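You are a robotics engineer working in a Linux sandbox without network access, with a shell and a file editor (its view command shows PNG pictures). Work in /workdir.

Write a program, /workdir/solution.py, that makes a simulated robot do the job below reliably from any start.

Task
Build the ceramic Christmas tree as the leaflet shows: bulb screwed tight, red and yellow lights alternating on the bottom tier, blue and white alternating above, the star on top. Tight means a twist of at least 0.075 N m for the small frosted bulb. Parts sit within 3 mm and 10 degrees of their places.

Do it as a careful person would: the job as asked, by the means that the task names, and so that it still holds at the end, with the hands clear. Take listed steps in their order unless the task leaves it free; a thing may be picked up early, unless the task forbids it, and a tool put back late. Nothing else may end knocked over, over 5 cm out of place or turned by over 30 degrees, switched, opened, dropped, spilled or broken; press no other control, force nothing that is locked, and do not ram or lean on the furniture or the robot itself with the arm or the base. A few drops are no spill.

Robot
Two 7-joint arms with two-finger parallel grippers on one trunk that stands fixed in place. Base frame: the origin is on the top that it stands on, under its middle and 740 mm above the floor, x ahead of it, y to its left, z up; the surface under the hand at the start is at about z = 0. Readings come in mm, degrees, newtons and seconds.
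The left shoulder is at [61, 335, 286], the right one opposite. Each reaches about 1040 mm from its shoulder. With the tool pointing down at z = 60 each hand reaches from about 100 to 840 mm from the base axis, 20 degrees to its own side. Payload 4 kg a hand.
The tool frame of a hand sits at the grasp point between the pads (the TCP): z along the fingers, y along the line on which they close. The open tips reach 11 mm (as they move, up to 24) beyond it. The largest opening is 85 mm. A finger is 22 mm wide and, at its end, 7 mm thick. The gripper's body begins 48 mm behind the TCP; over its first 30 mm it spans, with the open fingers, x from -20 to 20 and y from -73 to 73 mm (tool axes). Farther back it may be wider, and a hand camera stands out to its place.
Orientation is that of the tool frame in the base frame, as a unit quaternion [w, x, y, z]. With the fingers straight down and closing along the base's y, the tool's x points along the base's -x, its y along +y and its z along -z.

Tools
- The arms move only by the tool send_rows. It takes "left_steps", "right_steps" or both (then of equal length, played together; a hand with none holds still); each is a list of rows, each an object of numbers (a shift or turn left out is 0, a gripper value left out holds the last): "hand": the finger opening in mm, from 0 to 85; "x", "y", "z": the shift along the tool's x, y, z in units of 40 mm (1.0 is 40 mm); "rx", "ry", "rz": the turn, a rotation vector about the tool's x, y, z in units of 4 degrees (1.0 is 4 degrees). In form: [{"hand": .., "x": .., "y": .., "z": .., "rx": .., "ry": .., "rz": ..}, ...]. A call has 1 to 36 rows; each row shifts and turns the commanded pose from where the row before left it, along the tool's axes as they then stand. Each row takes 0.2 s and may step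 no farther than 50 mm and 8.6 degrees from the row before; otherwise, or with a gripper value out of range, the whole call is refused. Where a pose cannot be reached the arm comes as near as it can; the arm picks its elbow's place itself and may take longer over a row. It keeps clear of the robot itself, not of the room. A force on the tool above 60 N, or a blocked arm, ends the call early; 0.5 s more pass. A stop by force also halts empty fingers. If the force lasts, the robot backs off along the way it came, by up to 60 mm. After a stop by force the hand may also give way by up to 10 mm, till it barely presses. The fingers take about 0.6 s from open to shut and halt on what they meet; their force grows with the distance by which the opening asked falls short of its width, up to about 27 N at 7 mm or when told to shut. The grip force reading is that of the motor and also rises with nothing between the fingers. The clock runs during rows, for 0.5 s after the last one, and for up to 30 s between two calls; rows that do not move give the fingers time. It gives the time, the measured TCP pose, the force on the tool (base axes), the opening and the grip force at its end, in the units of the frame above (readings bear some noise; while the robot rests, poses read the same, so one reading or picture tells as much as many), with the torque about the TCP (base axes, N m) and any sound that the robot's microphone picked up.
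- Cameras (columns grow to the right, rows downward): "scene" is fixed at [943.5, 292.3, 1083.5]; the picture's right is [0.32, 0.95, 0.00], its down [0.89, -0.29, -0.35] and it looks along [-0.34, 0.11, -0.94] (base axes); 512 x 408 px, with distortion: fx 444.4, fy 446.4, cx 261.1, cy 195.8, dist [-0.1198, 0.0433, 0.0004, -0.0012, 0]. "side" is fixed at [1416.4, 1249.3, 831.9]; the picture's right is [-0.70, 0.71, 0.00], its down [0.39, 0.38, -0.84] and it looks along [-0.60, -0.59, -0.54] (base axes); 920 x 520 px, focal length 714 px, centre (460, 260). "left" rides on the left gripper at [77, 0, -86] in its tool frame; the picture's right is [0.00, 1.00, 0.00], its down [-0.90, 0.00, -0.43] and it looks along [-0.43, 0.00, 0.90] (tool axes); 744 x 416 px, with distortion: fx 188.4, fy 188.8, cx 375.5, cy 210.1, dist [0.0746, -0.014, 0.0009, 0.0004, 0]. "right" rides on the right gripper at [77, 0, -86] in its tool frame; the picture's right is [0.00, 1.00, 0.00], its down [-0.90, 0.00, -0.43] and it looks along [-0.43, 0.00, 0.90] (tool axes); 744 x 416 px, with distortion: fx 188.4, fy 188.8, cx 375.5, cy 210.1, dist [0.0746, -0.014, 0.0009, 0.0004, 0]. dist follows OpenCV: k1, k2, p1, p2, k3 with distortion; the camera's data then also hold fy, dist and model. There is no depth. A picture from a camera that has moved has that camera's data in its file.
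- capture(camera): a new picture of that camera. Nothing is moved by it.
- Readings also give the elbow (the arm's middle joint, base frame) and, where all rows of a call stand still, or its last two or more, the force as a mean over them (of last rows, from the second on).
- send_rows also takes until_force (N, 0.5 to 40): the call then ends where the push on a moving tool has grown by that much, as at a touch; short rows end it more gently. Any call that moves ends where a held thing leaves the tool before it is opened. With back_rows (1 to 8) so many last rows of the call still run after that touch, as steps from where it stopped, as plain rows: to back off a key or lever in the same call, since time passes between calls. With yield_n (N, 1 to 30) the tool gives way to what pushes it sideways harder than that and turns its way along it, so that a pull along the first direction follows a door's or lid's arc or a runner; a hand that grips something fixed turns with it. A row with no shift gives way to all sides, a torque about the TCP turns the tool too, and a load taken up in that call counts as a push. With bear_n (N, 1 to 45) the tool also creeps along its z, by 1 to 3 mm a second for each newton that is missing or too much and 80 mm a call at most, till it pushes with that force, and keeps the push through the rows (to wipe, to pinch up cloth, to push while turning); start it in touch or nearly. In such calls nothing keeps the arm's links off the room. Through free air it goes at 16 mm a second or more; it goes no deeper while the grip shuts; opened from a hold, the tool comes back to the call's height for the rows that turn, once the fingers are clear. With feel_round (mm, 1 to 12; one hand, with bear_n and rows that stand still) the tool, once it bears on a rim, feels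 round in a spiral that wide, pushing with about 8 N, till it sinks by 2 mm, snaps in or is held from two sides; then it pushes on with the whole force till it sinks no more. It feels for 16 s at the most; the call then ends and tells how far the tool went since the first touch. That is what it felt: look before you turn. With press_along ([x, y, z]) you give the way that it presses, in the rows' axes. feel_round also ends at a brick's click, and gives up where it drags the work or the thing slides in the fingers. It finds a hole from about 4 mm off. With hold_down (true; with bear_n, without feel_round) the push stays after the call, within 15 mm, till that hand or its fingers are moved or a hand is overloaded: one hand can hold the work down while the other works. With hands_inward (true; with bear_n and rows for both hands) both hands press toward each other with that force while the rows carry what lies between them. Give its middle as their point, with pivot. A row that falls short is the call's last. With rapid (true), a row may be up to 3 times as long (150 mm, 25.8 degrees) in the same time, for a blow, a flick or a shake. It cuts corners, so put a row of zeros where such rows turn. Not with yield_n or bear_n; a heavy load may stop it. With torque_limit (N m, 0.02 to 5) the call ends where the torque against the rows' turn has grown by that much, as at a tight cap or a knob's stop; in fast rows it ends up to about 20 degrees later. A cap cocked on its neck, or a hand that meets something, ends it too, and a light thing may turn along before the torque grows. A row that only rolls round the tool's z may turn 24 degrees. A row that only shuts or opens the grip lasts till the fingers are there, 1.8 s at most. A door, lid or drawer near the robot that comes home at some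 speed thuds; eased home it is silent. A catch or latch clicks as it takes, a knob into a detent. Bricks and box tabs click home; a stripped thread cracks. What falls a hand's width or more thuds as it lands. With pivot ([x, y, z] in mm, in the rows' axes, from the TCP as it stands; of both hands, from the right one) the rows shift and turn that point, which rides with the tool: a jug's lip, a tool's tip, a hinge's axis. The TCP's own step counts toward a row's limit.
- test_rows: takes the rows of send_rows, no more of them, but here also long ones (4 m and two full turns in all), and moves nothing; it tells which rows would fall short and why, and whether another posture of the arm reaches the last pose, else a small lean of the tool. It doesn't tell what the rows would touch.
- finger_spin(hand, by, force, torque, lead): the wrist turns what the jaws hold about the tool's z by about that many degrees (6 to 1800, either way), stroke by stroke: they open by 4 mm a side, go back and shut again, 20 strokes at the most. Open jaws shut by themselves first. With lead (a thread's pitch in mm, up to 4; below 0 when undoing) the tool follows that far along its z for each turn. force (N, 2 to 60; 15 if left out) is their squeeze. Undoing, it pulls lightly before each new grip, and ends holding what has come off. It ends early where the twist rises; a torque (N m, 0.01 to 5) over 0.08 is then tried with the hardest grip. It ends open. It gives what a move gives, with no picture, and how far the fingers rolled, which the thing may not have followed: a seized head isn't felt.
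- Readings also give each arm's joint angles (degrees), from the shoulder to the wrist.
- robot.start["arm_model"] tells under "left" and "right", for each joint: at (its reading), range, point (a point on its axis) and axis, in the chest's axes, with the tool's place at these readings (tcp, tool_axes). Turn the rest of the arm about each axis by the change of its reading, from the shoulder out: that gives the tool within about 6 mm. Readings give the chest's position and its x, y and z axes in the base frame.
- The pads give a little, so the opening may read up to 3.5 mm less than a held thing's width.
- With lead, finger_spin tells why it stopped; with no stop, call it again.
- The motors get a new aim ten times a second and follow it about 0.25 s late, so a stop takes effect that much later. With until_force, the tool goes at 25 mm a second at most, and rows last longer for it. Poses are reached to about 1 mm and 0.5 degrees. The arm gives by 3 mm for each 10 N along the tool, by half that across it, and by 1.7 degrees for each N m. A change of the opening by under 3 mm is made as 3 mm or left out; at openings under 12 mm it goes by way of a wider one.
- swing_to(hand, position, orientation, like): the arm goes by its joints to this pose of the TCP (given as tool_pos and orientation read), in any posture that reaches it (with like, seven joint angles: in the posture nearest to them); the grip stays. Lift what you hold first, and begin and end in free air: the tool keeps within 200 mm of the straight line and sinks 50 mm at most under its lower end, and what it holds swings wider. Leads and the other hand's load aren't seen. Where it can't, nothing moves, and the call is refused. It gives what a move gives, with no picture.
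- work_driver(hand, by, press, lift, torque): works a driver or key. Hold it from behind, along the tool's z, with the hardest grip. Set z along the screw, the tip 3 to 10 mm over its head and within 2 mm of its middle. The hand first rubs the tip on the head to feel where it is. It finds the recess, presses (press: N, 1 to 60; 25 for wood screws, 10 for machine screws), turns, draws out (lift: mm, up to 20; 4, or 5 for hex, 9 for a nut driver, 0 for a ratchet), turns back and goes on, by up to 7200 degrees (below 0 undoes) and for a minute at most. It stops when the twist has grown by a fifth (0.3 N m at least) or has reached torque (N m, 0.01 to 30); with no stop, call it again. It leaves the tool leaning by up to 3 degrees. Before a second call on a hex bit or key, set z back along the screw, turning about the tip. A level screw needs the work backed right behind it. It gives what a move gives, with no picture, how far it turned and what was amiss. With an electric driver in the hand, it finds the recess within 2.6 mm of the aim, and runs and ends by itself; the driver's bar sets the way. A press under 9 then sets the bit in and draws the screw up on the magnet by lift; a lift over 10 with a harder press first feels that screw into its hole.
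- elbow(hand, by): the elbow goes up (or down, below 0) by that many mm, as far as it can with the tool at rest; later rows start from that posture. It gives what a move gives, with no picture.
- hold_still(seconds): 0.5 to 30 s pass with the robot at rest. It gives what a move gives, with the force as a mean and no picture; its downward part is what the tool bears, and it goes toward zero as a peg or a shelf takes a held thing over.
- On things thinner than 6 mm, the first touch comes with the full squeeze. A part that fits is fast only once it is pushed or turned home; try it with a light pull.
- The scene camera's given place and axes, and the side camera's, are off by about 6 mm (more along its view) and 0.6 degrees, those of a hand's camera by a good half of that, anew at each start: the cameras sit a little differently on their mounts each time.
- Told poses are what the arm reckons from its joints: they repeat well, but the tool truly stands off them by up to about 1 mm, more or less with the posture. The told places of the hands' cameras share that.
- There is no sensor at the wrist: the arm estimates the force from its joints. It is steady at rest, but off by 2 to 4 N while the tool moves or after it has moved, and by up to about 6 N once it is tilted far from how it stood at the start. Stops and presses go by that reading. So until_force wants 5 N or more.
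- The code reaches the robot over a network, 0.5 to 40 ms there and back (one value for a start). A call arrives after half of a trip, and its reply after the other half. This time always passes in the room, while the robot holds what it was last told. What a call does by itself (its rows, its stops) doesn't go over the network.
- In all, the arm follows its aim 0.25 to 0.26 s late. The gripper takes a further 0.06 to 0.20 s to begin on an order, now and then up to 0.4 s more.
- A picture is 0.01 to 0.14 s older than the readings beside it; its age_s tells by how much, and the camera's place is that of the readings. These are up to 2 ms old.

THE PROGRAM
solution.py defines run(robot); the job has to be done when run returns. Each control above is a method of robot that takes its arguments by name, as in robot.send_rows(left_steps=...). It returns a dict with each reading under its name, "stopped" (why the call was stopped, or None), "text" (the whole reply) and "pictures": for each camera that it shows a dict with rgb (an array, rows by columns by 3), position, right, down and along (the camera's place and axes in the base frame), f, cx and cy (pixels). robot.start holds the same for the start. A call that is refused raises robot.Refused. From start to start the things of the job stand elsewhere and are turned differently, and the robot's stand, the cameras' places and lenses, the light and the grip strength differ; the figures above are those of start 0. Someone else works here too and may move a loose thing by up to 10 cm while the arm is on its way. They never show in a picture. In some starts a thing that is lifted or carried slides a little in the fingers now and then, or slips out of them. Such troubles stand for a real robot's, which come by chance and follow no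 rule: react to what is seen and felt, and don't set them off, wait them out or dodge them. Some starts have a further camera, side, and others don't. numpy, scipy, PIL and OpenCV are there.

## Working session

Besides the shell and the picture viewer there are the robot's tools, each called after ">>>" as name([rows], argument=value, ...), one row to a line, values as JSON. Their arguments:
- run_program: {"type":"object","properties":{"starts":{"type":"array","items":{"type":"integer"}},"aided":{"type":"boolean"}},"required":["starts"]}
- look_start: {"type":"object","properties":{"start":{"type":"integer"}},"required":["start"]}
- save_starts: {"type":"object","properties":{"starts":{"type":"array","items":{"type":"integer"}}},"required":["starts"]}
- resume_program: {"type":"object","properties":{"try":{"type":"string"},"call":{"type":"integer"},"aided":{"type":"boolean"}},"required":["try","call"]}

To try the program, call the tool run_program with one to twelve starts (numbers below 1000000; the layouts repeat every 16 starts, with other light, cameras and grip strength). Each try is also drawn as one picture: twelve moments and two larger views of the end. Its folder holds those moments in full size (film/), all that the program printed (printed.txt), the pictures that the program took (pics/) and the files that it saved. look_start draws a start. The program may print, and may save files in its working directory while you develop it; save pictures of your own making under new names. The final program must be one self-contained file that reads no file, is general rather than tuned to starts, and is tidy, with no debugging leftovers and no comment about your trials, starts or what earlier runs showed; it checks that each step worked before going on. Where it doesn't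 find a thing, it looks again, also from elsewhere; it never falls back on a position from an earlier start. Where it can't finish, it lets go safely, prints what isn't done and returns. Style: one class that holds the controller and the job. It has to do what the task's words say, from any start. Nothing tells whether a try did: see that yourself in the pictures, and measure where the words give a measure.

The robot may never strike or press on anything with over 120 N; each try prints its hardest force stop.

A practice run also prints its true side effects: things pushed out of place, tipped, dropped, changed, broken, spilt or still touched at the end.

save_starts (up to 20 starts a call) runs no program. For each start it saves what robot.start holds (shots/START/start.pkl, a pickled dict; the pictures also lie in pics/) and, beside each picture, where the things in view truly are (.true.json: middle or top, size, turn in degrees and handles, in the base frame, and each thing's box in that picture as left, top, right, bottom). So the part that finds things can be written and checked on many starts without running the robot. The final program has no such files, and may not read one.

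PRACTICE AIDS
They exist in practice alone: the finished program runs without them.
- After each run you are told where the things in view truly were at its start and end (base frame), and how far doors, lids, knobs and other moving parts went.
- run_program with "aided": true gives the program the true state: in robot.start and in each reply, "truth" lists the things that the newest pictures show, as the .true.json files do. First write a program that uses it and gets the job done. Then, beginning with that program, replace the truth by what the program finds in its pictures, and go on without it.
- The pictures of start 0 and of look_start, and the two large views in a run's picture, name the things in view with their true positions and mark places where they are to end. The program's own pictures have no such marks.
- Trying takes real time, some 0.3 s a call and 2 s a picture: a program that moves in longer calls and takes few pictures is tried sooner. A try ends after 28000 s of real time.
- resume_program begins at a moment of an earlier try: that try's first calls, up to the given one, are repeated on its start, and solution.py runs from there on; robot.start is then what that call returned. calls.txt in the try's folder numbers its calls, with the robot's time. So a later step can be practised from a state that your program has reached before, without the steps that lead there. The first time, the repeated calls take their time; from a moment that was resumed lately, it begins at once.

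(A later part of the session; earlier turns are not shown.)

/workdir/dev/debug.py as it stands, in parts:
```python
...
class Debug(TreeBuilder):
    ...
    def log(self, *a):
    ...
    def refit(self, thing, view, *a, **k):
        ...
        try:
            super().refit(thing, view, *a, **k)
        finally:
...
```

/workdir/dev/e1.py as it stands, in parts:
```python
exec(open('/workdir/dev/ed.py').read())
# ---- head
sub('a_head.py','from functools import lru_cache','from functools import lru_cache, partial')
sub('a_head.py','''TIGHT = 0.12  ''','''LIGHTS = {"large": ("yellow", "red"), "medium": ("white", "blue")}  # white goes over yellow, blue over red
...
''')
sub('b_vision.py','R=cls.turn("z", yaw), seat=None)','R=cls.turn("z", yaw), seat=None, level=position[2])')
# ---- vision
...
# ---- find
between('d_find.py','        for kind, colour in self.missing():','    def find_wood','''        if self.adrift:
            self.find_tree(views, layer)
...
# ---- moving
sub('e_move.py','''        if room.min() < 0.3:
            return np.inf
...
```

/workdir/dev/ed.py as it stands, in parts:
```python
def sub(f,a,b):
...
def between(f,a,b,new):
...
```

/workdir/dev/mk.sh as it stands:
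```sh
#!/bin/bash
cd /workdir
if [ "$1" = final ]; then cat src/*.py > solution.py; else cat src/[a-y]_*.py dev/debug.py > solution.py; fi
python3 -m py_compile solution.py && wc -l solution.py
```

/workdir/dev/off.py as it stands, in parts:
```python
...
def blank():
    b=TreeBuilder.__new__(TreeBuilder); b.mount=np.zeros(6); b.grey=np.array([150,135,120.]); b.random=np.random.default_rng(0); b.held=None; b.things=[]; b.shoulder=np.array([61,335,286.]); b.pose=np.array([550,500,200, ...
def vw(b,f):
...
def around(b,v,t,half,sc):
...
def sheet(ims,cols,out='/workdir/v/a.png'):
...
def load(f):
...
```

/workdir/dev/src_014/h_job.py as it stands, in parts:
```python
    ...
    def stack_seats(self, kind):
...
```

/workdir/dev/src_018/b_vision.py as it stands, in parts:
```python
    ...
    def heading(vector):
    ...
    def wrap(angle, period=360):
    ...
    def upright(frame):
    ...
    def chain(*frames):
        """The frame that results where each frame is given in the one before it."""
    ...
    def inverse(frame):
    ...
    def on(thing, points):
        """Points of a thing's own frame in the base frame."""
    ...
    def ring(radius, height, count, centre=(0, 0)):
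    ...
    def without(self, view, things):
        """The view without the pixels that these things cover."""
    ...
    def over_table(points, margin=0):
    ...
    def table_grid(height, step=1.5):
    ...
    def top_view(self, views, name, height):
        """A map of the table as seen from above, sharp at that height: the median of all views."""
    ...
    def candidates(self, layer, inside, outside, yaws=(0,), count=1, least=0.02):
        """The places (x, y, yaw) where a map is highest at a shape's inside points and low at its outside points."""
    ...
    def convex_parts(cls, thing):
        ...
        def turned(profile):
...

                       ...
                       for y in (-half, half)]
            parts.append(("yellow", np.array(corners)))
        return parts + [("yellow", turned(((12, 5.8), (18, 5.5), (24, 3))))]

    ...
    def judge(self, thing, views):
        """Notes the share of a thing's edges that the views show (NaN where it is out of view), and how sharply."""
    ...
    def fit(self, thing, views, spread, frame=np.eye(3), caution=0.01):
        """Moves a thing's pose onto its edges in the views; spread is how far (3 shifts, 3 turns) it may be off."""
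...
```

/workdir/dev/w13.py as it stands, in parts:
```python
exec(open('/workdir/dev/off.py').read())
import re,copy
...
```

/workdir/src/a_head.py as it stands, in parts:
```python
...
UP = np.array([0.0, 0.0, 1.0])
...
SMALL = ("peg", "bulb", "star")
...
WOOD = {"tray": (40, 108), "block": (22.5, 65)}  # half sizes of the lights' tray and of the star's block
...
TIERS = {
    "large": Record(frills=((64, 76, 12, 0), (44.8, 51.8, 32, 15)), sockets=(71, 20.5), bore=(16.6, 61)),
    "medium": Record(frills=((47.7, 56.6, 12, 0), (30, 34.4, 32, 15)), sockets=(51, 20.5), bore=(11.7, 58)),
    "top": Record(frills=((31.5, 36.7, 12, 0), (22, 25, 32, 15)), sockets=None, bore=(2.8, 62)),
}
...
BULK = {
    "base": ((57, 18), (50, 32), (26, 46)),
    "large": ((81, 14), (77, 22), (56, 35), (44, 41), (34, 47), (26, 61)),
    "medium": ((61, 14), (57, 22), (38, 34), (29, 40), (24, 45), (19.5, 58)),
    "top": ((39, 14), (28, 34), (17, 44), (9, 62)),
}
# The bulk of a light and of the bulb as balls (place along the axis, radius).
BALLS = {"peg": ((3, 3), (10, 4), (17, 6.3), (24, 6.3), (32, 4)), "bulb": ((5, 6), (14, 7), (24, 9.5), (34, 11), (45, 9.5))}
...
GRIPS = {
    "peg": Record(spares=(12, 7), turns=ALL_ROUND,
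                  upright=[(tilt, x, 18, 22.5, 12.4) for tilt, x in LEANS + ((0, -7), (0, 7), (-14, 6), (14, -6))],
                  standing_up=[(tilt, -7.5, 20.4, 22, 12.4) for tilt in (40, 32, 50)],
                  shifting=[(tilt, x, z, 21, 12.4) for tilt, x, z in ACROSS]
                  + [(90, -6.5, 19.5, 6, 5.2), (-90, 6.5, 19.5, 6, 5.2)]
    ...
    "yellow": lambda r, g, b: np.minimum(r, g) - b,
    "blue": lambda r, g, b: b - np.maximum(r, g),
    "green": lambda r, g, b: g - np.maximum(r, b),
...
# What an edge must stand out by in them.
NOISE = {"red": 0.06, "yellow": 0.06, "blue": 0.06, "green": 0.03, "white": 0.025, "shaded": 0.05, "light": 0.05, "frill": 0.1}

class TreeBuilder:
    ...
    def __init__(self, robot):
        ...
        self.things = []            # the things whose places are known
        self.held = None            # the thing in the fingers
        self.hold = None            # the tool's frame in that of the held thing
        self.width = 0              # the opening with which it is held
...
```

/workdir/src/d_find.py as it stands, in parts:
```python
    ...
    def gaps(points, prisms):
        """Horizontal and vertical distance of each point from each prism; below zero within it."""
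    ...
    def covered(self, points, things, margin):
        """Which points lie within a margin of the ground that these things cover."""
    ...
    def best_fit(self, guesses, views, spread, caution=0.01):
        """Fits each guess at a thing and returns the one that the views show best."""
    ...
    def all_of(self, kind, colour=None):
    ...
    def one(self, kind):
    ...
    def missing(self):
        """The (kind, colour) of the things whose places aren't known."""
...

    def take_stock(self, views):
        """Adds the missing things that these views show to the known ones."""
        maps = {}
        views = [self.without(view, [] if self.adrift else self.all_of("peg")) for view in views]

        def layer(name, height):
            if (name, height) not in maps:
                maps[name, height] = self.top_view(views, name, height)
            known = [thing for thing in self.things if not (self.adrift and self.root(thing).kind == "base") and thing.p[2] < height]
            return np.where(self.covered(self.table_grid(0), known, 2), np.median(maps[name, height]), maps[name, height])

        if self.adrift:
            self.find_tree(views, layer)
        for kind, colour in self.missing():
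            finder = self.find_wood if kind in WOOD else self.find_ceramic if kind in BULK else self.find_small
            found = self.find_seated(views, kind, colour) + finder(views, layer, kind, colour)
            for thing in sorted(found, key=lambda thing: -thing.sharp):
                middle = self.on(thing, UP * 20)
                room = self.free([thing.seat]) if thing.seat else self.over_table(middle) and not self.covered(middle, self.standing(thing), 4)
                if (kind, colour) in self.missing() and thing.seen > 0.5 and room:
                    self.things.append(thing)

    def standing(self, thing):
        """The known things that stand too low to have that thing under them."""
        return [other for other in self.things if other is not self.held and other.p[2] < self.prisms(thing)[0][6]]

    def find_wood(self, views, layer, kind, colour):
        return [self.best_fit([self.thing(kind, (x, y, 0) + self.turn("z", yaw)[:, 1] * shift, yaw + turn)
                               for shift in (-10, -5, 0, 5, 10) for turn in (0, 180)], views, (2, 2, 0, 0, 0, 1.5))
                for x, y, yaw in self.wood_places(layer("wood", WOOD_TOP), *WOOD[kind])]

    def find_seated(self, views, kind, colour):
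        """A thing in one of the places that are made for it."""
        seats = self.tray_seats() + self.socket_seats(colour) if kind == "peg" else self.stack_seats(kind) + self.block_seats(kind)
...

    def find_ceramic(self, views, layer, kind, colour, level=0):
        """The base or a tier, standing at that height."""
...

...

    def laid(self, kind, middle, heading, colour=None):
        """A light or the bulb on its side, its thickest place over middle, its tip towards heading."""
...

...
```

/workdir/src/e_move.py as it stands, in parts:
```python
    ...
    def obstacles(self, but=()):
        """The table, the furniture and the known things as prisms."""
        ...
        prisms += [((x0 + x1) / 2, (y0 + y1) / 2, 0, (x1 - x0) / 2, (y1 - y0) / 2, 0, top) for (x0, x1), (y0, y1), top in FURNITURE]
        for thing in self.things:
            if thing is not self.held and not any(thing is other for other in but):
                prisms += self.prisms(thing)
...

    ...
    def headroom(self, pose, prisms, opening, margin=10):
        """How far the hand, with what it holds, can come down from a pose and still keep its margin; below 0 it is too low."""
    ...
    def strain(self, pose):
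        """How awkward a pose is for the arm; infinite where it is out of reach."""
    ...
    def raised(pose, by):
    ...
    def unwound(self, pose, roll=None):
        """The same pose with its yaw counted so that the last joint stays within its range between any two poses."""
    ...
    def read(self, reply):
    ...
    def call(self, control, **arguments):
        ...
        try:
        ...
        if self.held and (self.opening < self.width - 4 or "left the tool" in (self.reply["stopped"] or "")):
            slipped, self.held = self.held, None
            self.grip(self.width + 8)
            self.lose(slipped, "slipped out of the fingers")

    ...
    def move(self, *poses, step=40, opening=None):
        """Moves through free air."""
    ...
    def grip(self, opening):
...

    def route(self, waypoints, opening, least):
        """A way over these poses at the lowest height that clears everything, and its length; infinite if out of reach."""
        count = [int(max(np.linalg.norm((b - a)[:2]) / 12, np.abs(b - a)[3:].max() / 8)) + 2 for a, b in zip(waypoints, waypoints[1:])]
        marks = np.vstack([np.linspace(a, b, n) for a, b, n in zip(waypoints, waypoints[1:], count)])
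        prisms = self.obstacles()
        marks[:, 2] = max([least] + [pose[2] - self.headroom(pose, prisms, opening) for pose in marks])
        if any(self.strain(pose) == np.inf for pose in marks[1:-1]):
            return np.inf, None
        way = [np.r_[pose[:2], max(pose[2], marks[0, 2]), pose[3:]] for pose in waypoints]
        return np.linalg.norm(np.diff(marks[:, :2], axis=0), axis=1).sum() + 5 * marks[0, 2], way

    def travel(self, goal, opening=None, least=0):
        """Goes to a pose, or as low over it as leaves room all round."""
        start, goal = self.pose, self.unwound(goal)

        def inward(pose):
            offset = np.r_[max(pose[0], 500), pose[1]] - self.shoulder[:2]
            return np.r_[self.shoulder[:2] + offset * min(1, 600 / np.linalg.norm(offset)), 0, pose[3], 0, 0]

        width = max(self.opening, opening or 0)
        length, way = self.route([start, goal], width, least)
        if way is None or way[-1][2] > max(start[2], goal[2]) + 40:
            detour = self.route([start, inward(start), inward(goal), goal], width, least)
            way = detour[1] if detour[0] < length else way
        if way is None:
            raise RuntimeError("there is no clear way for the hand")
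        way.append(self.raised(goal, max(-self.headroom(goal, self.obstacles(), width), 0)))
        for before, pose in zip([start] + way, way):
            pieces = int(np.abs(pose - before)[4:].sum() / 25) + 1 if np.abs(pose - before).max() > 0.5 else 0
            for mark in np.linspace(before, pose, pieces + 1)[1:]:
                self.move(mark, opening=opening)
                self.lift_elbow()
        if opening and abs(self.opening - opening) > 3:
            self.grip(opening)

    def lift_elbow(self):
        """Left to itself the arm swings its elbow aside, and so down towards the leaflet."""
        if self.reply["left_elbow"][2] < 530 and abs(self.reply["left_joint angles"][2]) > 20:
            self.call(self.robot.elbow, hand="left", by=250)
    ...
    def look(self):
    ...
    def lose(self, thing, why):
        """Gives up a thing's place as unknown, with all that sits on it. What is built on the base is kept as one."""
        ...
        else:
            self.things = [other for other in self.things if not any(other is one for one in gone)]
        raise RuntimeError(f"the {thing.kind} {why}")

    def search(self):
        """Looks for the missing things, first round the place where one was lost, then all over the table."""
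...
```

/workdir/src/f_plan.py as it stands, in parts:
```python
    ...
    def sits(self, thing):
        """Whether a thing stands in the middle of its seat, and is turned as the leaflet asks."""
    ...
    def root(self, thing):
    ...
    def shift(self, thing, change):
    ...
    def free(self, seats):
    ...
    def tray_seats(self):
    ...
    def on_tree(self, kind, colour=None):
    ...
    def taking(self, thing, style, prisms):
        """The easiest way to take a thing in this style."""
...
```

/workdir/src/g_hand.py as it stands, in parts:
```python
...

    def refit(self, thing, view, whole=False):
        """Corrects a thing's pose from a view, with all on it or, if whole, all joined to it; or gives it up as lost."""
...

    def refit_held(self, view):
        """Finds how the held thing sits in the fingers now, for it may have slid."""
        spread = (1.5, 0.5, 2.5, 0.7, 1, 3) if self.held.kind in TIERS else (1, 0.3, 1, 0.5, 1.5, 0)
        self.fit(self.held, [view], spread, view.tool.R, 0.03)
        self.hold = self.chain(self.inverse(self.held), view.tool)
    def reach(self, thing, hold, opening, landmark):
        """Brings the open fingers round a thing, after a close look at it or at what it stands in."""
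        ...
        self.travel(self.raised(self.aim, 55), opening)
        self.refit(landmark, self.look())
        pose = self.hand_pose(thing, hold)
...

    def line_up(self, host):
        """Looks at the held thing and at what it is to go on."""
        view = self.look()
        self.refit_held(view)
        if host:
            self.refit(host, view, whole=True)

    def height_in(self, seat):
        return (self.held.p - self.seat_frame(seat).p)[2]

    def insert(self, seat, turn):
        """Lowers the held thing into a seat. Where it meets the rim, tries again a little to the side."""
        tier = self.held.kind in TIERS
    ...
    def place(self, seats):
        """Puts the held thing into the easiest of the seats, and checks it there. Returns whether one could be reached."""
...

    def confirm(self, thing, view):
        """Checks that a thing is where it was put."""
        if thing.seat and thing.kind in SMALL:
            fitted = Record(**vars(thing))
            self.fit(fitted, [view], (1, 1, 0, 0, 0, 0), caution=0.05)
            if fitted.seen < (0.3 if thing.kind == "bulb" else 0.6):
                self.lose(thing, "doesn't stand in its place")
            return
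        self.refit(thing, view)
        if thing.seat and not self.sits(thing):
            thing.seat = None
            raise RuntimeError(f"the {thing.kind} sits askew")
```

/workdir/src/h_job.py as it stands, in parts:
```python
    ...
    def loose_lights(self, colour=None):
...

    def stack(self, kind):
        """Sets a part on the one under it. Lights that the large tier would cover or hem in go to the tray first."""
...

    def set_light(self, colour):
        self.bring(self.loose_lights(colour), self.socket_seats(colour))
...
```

```bash
cd /workdir && export OMP_NUM_THREADS=1; python3 - <<'E'
exec(open('/workdir/dev/ed.py').read())
between('e_move.py','    def route(','    def lift_elbow(','''    def route(self, waypoints, opening, least):
        """The lowest way over these poses that clears everything, and its length; infinite if it is out of reach."""
        way = waypoints[:1]
        for a, b in zip(waypoints, waypoints[1:]):
            way += list(np.linspace(a, b, int(np.abs((b - a) / (130, 130, np.inf, 90, 25, 25)).max()) + 2)[1:])
        way, prisms = np.array(way), self.obstacles()
        needed = [max([least] + [pose[2] - self.headroom(pose, prisms, opening) for pose in np.linspace(a, b, 14)])
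                  for a, b in zip(way, way[1:])]
        levels = np.minimum(np.maximum.accumulate(needed), np.maximum.accumulate(needed[::-1])[::-1])
        way[:, 2] = np.maximum(np.r_[way[0, 2], levels], np.r_[levels, way[-1, 2]])
        if any(self.strain(pose) == np.inf for pose in np.linspace(way[:-1], way[1:], 8)[1:-1].reshape(-1, 6)):
            return np.inf, None
        return np.linalg.norm(np.diff(way[:, :2], axis=0), axis=1).sum() + 5 * levels.max(), way

    def travel(self, goal, opening=None, least=0):
        """Goes to a pose, or as low over it as leaves room all round."""
        start, goal = self.pose, self.unwound(goal)

        def inward(pose):
            offset = np.r_[max(pose[0], 500), pose[1]] - self.shoulder[:2]
            return np.r_[self.shoulder[:2] + offset * min(1, 600 / np.linalg.norm(offset)), 0, pose[3], 0, 0]

        width = max(self.opening, opening or 0)
        length, way = self.route([start, goal], width, least)
        if way is None or way[:, 2].max() > max(start[2], goal[2]) + 40:
            detour = self.route([start, inward(start), inward(goal), goal], width, least)
            way = detour[1] if detour[0] < length else way
        if way is None:
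            raise RuntimeError("there is no clear way for the hand")
        way = [start, *way, self.raised(goal, max(-self.headroom(goal, self.obstacles(), width), 0))]
        for before, pose in zip(way, way[1:]):
            if np.abs(pose - before).max() > 0.5:
                self.move(pose, opening=opening)
                self.lift_elbow()
        if opening and abs(self.opening - opening) > 3:
            self.grip(opening)

''')
# ghosts
sub('a_head.py','''        self.held = None            # the thing in the fingers
''','''        self.ghosts = []            # missing things, which the hand still keeps clear of where they last were
        self.held = None            # the thing in the fingers
''')
sub('e_move.py','''        for thing in self.things:
            if thing is not self.held and not any''','''        for thing in self.things + self.ghosts:
            if thing is not self.held and not any''')
sub('e_move.py','''            self.things = [other for other in self.things if not any(other is one for one in gone)]
''','''            self.things = [other for other in self.things if not any(other is one for one in gone)]
            self.ghosts += gone
''')
sub('e_move.py','''            slipped, self.held = self.held, None
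''','''            slipped, self.held = self.held, None
            slipped.p = slipped.p * (1, 1, 0)
''')
between('d_find.py','    def take_stock(','    def standing(','''    def take_stock(self, views):
        """Adds the missing things that these views show to the known ones."""
        known = [thing for thing in self.things if not (self.adrift and self.root(thing).kind == "base")]
        views = [self.without(view, [thing for thing in known if thing.kind == "peg"]) for view in views]
        clear = [self.without(view, [thing for thing in known if thing.kind in BULK]) for view in views]
        maps = {}

        def layer(name, height):
            if (name, height) not in maps:
                maps[name, height] = self.top_view(clear, name, height)
            low = [thing for thing in self.things if not (self.adrift and self.root(thing).kind == "base") and thing.p[2] < height]
            return np.where(self.covered(self.table_grid(0), low, 2), np.median(maps[name, height]), maps[name, height])

        if self.adrift:
            self.find_tree(clear, layer)
        for kind, colour in self.missing():
            finder = self.find_wood if kind in WOOD else self.find_ceramic if kind in BULK else self.find_small
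            found = self.find_seated(views, kind, colour) + finder(clear, layer, kind, colour)
            for thing in sorted(found, key=lambda thing: -thing.sharp):
                middle = self.on(thing, UP * 20)
                room = self.free([thing.seat]) if thing.seat else self.over_table(middle) and not self.covered(middle, self.standing(thing), 4)
                if (kind, colour) in self.missing() and thing.seen > self.enough(thing) and room:
                    self.things.append(thing)
        self.ghosts = [ghost for ghost in self.ghosts if (ghost.kind, ghost.colour) in self.missing()]

    @staticmethod
    def enough(thing):
        """The share of a thing's edges that has to be seen. The bulb in the base is white on white, and the star glints."""
        if thing.kind in SMALL:
            return {"peg": 0.6, "bulb": 0.35, "star": 0.4}[thing.kind] if thing.seat else 0.75
        return 0.5

''')
between('d_find.py','    def find_ceramic(','    def laid(','''    def ceramic_places(self, layer, kind, level=0):
        """Where the base or a tier may stand at that height."""
        radius = BULK[kind][0][0]
        name, most = ("white", 1.6) if kind == "base" else ("green", 0.15)
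        inside = np.vstack([self.ring(r, 0, int(2 * r)) for r in np.arange(2, 0.8 * radius, 2)])
        return self.candidates(np.clip(layer(name, level + 28), 0, most), inside, self.ring(radius + 6, 0, 90), count=2)

    def ceramic_near(self, views, kind, place, level=0):
        best = self.thing(kind, (*place[:2], level))
        turn = 4 * (kind != "base")
        for spread, step in ((4, 10), (1.5, 15)):
            yaws = self.heading(best.R[:, 0]) + np.arange(0, 60 if turn else 1, step)
            best = self.best_fit([self.thing(kind, best.p, yaw) for yaw in yaws], views, (spread, spread, 0, 0, 0, turn))
        return best

    def find_ceramic(self, views, layer, kind, colour):
        return [self.ceramic_near(views, kind, place) for place in self.ceramic_places(layer, kind)]

    def find_tree(self, views, layer):
        """Finds the tree anew by its widest and its highest part, taking it to have turned as little as may be."""
        parts = [part for part in self.load(self.one("base")) if part.kind in BULK]
        widest, highest = parts[:2][-1], parts[-1]
        places = [highest.p] + self.ceramic_places(layer, widest.kind, widest.level)
        found = max((self.ceramic_near(views, highest.kind, place, highest.level) for place in places), key=lambda found: found.sharp)
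        if found.seen > 0.45:
            period = 30 if highest.kind == "top" else 60
            found.R = highest.R @ self.turn("z", self.wrap(self.heading(highest.R.T @ found.R[:, 0]), period))
            self.shift(parts[0], self.chain(found, self.inverse(highest)))
            self.adrift = False

''')
between('g_hand.py','    def refit(','    def refit_held(','''    def refit(self, thing, view, moved):
        """Corrects a thing's pose from a view, and with it that of moved and its load. Returns whether it is still there."""
        view = self.without(view, [self.held] + self.load(thing)[1:])
        turn = 0 if thing.kind in ("base", "peg", "bulb") and self.upright(thing) else 1.5
        for spread in (2,) if thing.kind in SMALL else (2, 5):
            fitted = Record(**vars(thing))
            if thing.kind in BULK:
                fitted.p = np.r_[thing.p[:2], thing.level]
            self.fit(fitted, [view], (spread, spread, 0.5 * (thing.kind in BULK), 0, 0, turn * spread))
            thing.seen, thing.sharp = fitted.seen, fitted.sharp
            if not fitted.seen < self.enough(thing) and np.linalg.norm(fitted.p - thing.p) < 3 * spread:
                self.shift(moved, self.chain(fitted, self.inverse(thing)))
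                return True
        return False

    def locate(self, thing, view):
        if not self.refit(thing, view, thing):
            self.lose(thing, "isn't where it was")

''')
sub('g_hand.py','''        spread = (1.5, 0.5, 2.5, 0.7, 1, 3) if self.held.kind in TIERS else (1, 0.3, 1, 0.5, 1.5, 0)
''','''        spread = (1.5, 0.5, 2.5, 0.7, 1, 3) if self.held.kind in TIERS else (1, 0.3, 1, 0.5, 1.5, 5 * (self.held.kind == "star"))
''')
sub('g_hand.py','''        self.refit(landmark, self.look())''','''        self.locate(landmark, self.look())''')
between('g_hand.py','    def line_up(','    def height_in(','''    def line_up(self, host):
        """Looks at the held thing and at what it is to go on; where the hand hides most of that, at what is joined to it."""
        view = self.look()
        self.refit_held(view)
        if host and not self.refit(host, view, self.root(host)):
            witnesses = [Record(**vars(one)) for one in self.load(self.root(host)) if one.kind == "peg"]
            for witness in witnesses:
                self.judge(witness, [view])
            if not any(witness.seen > 0.8 for witness in witnesses):
                self.lose(self.root(host), "isn't where it was")

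''')
between('g_hand.py','    def confirm(',None,'''    def confirm(self, thing, view):
        """Checks that a thing is where it was put."""
        if thing.seat and thing.kind in SMALL:
            fitted = Record(**vars(thing))
            self.fit(fitted, [view], (1, 1, 0, 0, 0, 4 * (thing.kind == "star")), caution=0.05)
            if fitted.seen < self.enough(thing):
                self.lose(thing, "doesn't stand in its place")
            return
        self.locate(thing, view)
        if thing.seat and not self.sits(thing):
            thing.seat = None
            raise RuntimeError(f"the {thing.kind} sits askew")
''')
between('h_job.py','    def stack(','    def set_light(','''    def hemmed_in(self, peg):
        """Whether the tree, once it is built, would cover a loose light or leave the hand no room at it."""
        x, y, _ = self.one("base").p
        if peg.seat or np.linalg.norm(self.on(peg, 20 * UP)[:2] - (x, y)) > 170:
            return False
        prisms = np.r_[self.obstacles([peg]), [(x, y, 0, 0, 0, radius, top) for radius, top in TREE]]
        styles = GRIPS["peg"].upright if self.upright(peg) else GRIPS["peg"].shifting
        return self.gaps(self.on(peg, 20 * UP), prisms[-len(TREE):])[0].min() < 25 or all(
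            self.taking(peg, style, prisms).cost > 6 for style in styles)

    def stack(self, kind):
        """Sets a part on the one under it. Before the large tier, lights that stand too close go to the tray."""
        close = list(filter(self.hemmed_in, self.loose_lights())) if kind == "large" else []
        if close:
            self.bring(close, self.tray_seats())
        else:
            self.bring(self.all_of(kind), self.stack_seats(kind))

''')
sub('a_head.py','''# The bulk of a light and''','''TREE = ((81, 79), (61, 125), (20, 137))         # that of the lower tiers with their lights
# The bulk of a light and''')
s=open('/workdir/dev/debug.py').read()
s=s.replace("            super().refit(thing, view, *a, **k)","            return super().refit(thing, view, *a, **k)").replace("(1, 1, 0, 0, 0, 0), caution","(1, 1, 0, 0, 0, 4 * (thing.kind == 'star')), caution")
open('/workdir/dev/debug.py','w').write(s)
s=open('/workdir/dev/off.py').read()
s=s.replace("b.barred=[];","b.barred=[]; b.ghosts=[];")
open('/workdir/dev/off.py','w').write(s)
E
cat > /tmp/t.py <<'E'
exec(open('/workdir/dev/off.py').read())
b,v=load('runs/019_start4/v083.pkl'); s=b.one('star'); print(b.heading(s.R[:,0])); b.locate(s,v); print(b.heading(s.R[:,0]),s.seen)
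b,v=load('runs/019_start4/v084.pkl'); h=b.held; p,R=h.p,h.R; b.refit_held(v); print(h.seen,(h.p-p)@v.tool.R,Rot.from_matrix(h.R@R.T).as_rotvec(degrees=True)@v.tool.R)
ims=[around(b,v,h,50,6)]
b,v=load('runs/019_start4/v085.pkl'); f=b.one('star'); p,R=f.p,f.R;b.fit(f, [v], (1, 1, 0, 0, 0, 4), caution=0.05);print(f.seen,(f.p-p),Rot.from_matrix(f.R@R.T).as_rotvec(degrees=True))
ims+=[around(b,v,f,50,6)]
b,v=load('runs/019_start4/v083.pkl'); s=b.one('star');b.locate(s,v);ims+=[around(b,v,s,50,6)]
sheet(ims,3)
for f in ('019_start13/v059','019_start10/v033'):
    b,v=load(f'runs/{f}.pkl')
    for t in b.on_tree('peg'): b.judge(t,[v]); print(t.colour,round(t.seen,2),end='; ')
    print()
for first,n in ((60,3),(66,11)):
    b,_=load(f'runs/019_start13/v{first:03d}.pkl'); V=[load(f'runs/019_start13/v{first+k:03d}.pkl')[1] for k in range(n)]
    b.adrift=True; p=b.one('medium').p; b.shift(b.one('base'),b.thing(None,(40,-30,0),0)); t0=time.time(); b.take_stock(V); print(b.adrift,b.one('medium').p-p,time.time()-t0)
for s in (1,4,7,9,10,13,16,18,21,22,27,31):
    b,_=load(f'runs/019_start{s}/v015.pkl'); print(s,[(t.colour,t.p[:2].round().tolist(),round(np.linalg.norm(t.p-b.one('base').p))) for t in b.loose_lights() if b.hemmed_in(t)])
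E
python3 /tmp/t.py
```

```text
64.89066068954507
65.41011632997977 0.9908829027239168
0.6598330646642676 [ 0.02  0.97 -0.05] [-0.34  0.21  0.59]
0.6793319135033288 [-0.55  0.97  0.  ] [ 0.    0.   -7.73]
red nan; red 1.0; red 1.0; yellow nan; yellow nan; yellow 1.0; white nan; 
yellow nan; 
False [ 0.49 -0.02  0.18] 4.231350898742676
False [ 0.5  -0.36  0.18] 3.6822128295898438
1 [('yellow', [558.0, 564.0], 103), ('red', [650.0, 459.0], 90)]
4 [('white', [560.0, 532.0], 87), ('yellow', [450.0, 425.0], 102), ('yellow', [633.0, 461.0], 83)]
7 []
9 [('yellow', [576.0, 460.0], 94), ('white', [711.0, 575.0], 100)]
10 [('yellow', [583.0, 522.0], 89)]
13 []
16 [('red', [432.0, 516.0], 116), ('blue', [535.0, 357.0], 102)]
18 []
21 [('red', [456.0, 459.0], 105)]
22 [('white', [651.0, 469.0], 105)]
27 [('white', [531.0, 573.0], 101), ('yellow', [401.0, 512.0], 99)]
31 [('white', [397.0, 512.0], 128)]
```

View /workdir/v/a.png

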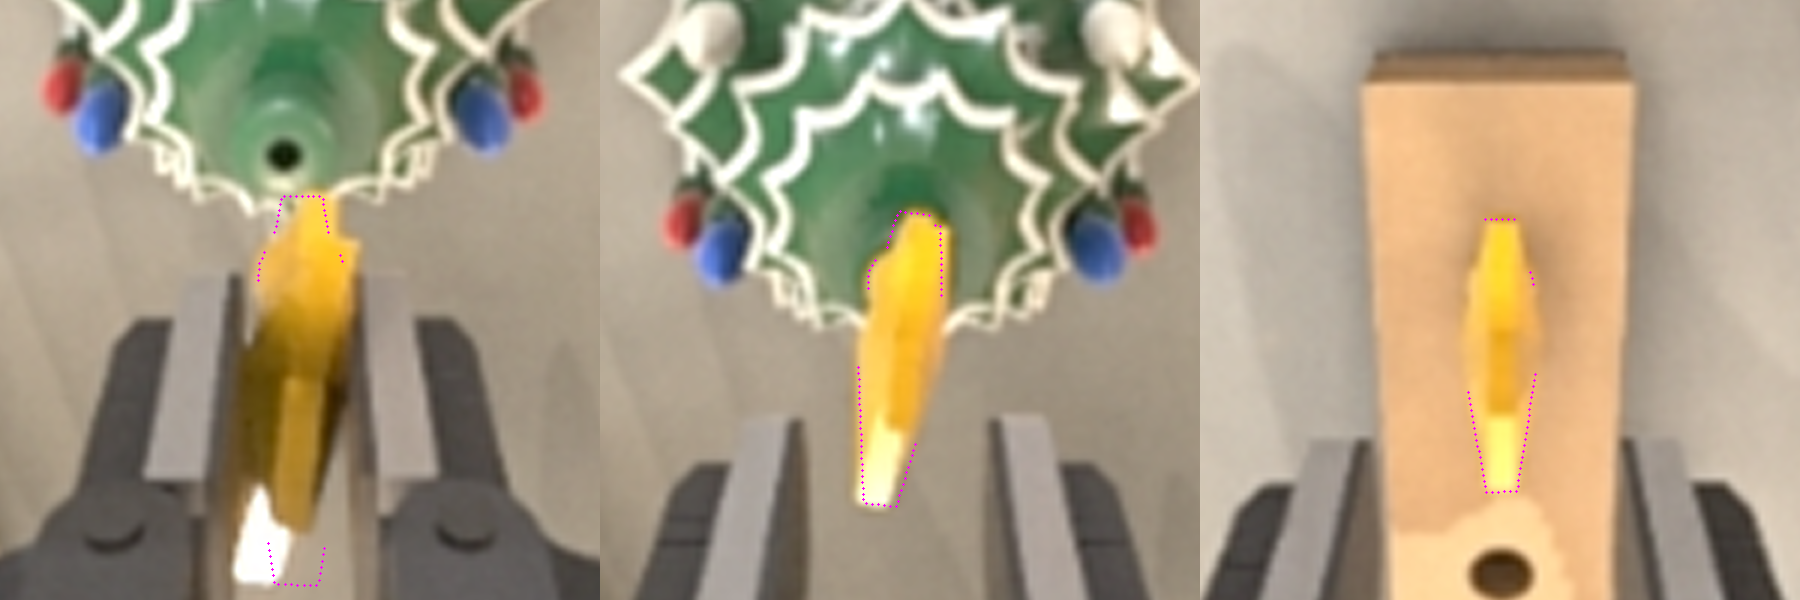

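```bash
cd /workdir && export OMP_NUM_THREADS=1; python3 - <<'E'
exec(open('/workdir/dev/ed.py').read())
sub('a_head.py','''    "blue": lambda''','''    "gold": lambda r, g, b: np.minimum(r, g) - np.minimum(b, 1.1),
    "blue": lambda''')
sub('a_head.py','"yellow": 0.06, ','"yellow": 0.06, "gold": 0.06, ')
sub('b_vision.py','''            parts.append(("yellow", np.array(corners)))
        return parts + [("yellow", turned(''','''            parts.append(("gold", np.array(corners)))
        return parts + [("gold", turned(''')
E
cat > /tmp/t.py <<'E'
exec(open('/workdir/dev/off.py').read())
import re
ims=[]
for dd in sorted(glob.glob('runs/01[489]_start*')):
    L=open(dd+'/log.txt').read()
    m=re.search(r'v(\d+) refit star.*?v(\d+) held star.*?v(\d+) (confirm|refit) star',L,re.S)
    if not m: continue
    b,v=load(f'{dd}/v{int(m[1]):03d}.pkl'); s=b.one('star'); R=s.R; b.refit(s,v,s); a=(s.seen,b.heading(R.T@s.R[:,0]))
    b,v=load(f'{dd}/v{int(m[2]):03d}.pkl'); h=b.held; p,R=h.p,h.R; b.refit_held(v); c=(h.seen,b.heading(R.T@h.R[:,0])); d=(h.p-p)@v.tool.R
    if dd.endswith('019_start4'): ims.append(around(b,v,h,50,6))
    b,v=load(f'{dd}/v{int(m[3]):03d}.pkl'); f=b.one('star'); R=f.R; b.fit(f,[v],(1,1,0,0,0,4),caution=.05); e=(f.seen,b.heading(R.T@f.R[:,0]))
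    print(dd[5:],np.round(a,2),np.round(c,2),d.round(1),np.round(e,2))
sheet(ims,1)
E
python3 /tmp/t.py
```

```text
014_start11 [1.   0.65] [1.   0.33] [0.2 0.1 0.3] [ 1.   -0.91]
014_start15 [0.99 0.91] [ 1.   -0.26] [ 0.7 -0.   0.5] [1.   0.24]
014_start2 [1.   0.53] [ 1.  -0.9] [-1.3  0.1 -0.2] [ 1.   -0.45]
014_start6 [ 1.   -0.59] [ 0.92 -0.89] [-0.1  0.1  0.8] [1.   0.62]
018_start10 [ 0.99 -0.2 ] [ 0.96 -0.66] [-1.  -0.2 -0.3] [1.  0.4]
018_start12 [ 1.   -0.45] [1.  0.2] [0.2 0.5 0.2] [1.   1.18]
018_start14 [1.   0.08] [ 0.88 -1.28] [-0.6 -0.1 -0.1] [ 1.   -0.23]
018_start3 [0.99 0.33] [ 1.   -1.21] [-0.7 -0.4 -0.1] [1.   0.37]
018_start8 [1.   0.31] [0.99 1.14] [-0.1  0.7  0.7] [ 1.   -0.39]
019_start1 [ 1.   -0.94] [1.   0.48] [-0.3  0.2  0.5] [1.   0.62]
019_start10 [0.99 0.32] [ 0.96 -1.41] [-1.3 -0.2 -0.4] [ 1.   -0.33]
019_start16 [ 1.   -0.54] [0.99 1.49] [-0.9 -0.1 -0. ] [1.   0.11]
019_start18 [ 0.99 -0.4 ] [0.98 1.73] [-0.1  0.2  0.2] [1.   1.36]
019_start21 [ 1.   -0.73] [ 1.   -0.39] [-0.5 -0.2  0.3] [1.   0.66]
019_start22 [ 1.   -0.55] [ 0.91 -1.44] [-0.1 -0.1  1.3] [1.   0.46]
019_start27 [ 1.   -0.71] [1.   0.27] [-0.4 -0.1  0. ] [1.   1.14]
019_start4 [0.99 0.52] [  1.   -10.76] [-0.1  0.2  0.4] [ 0.94 -8.25]
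019_start7 [ 0.99 -0.76] [ 1.   -0.04] [-0.5 -0.   0.3] [ 1.   -0.34]
019_start9 [1.   0.57] [ 1.   -0.49] [ 0.5 -0.1  0.6] [ 1.   -0.39]
```

```bash
cd /workdir && dev/mk.sh
```

```text
1528 solution.py
```

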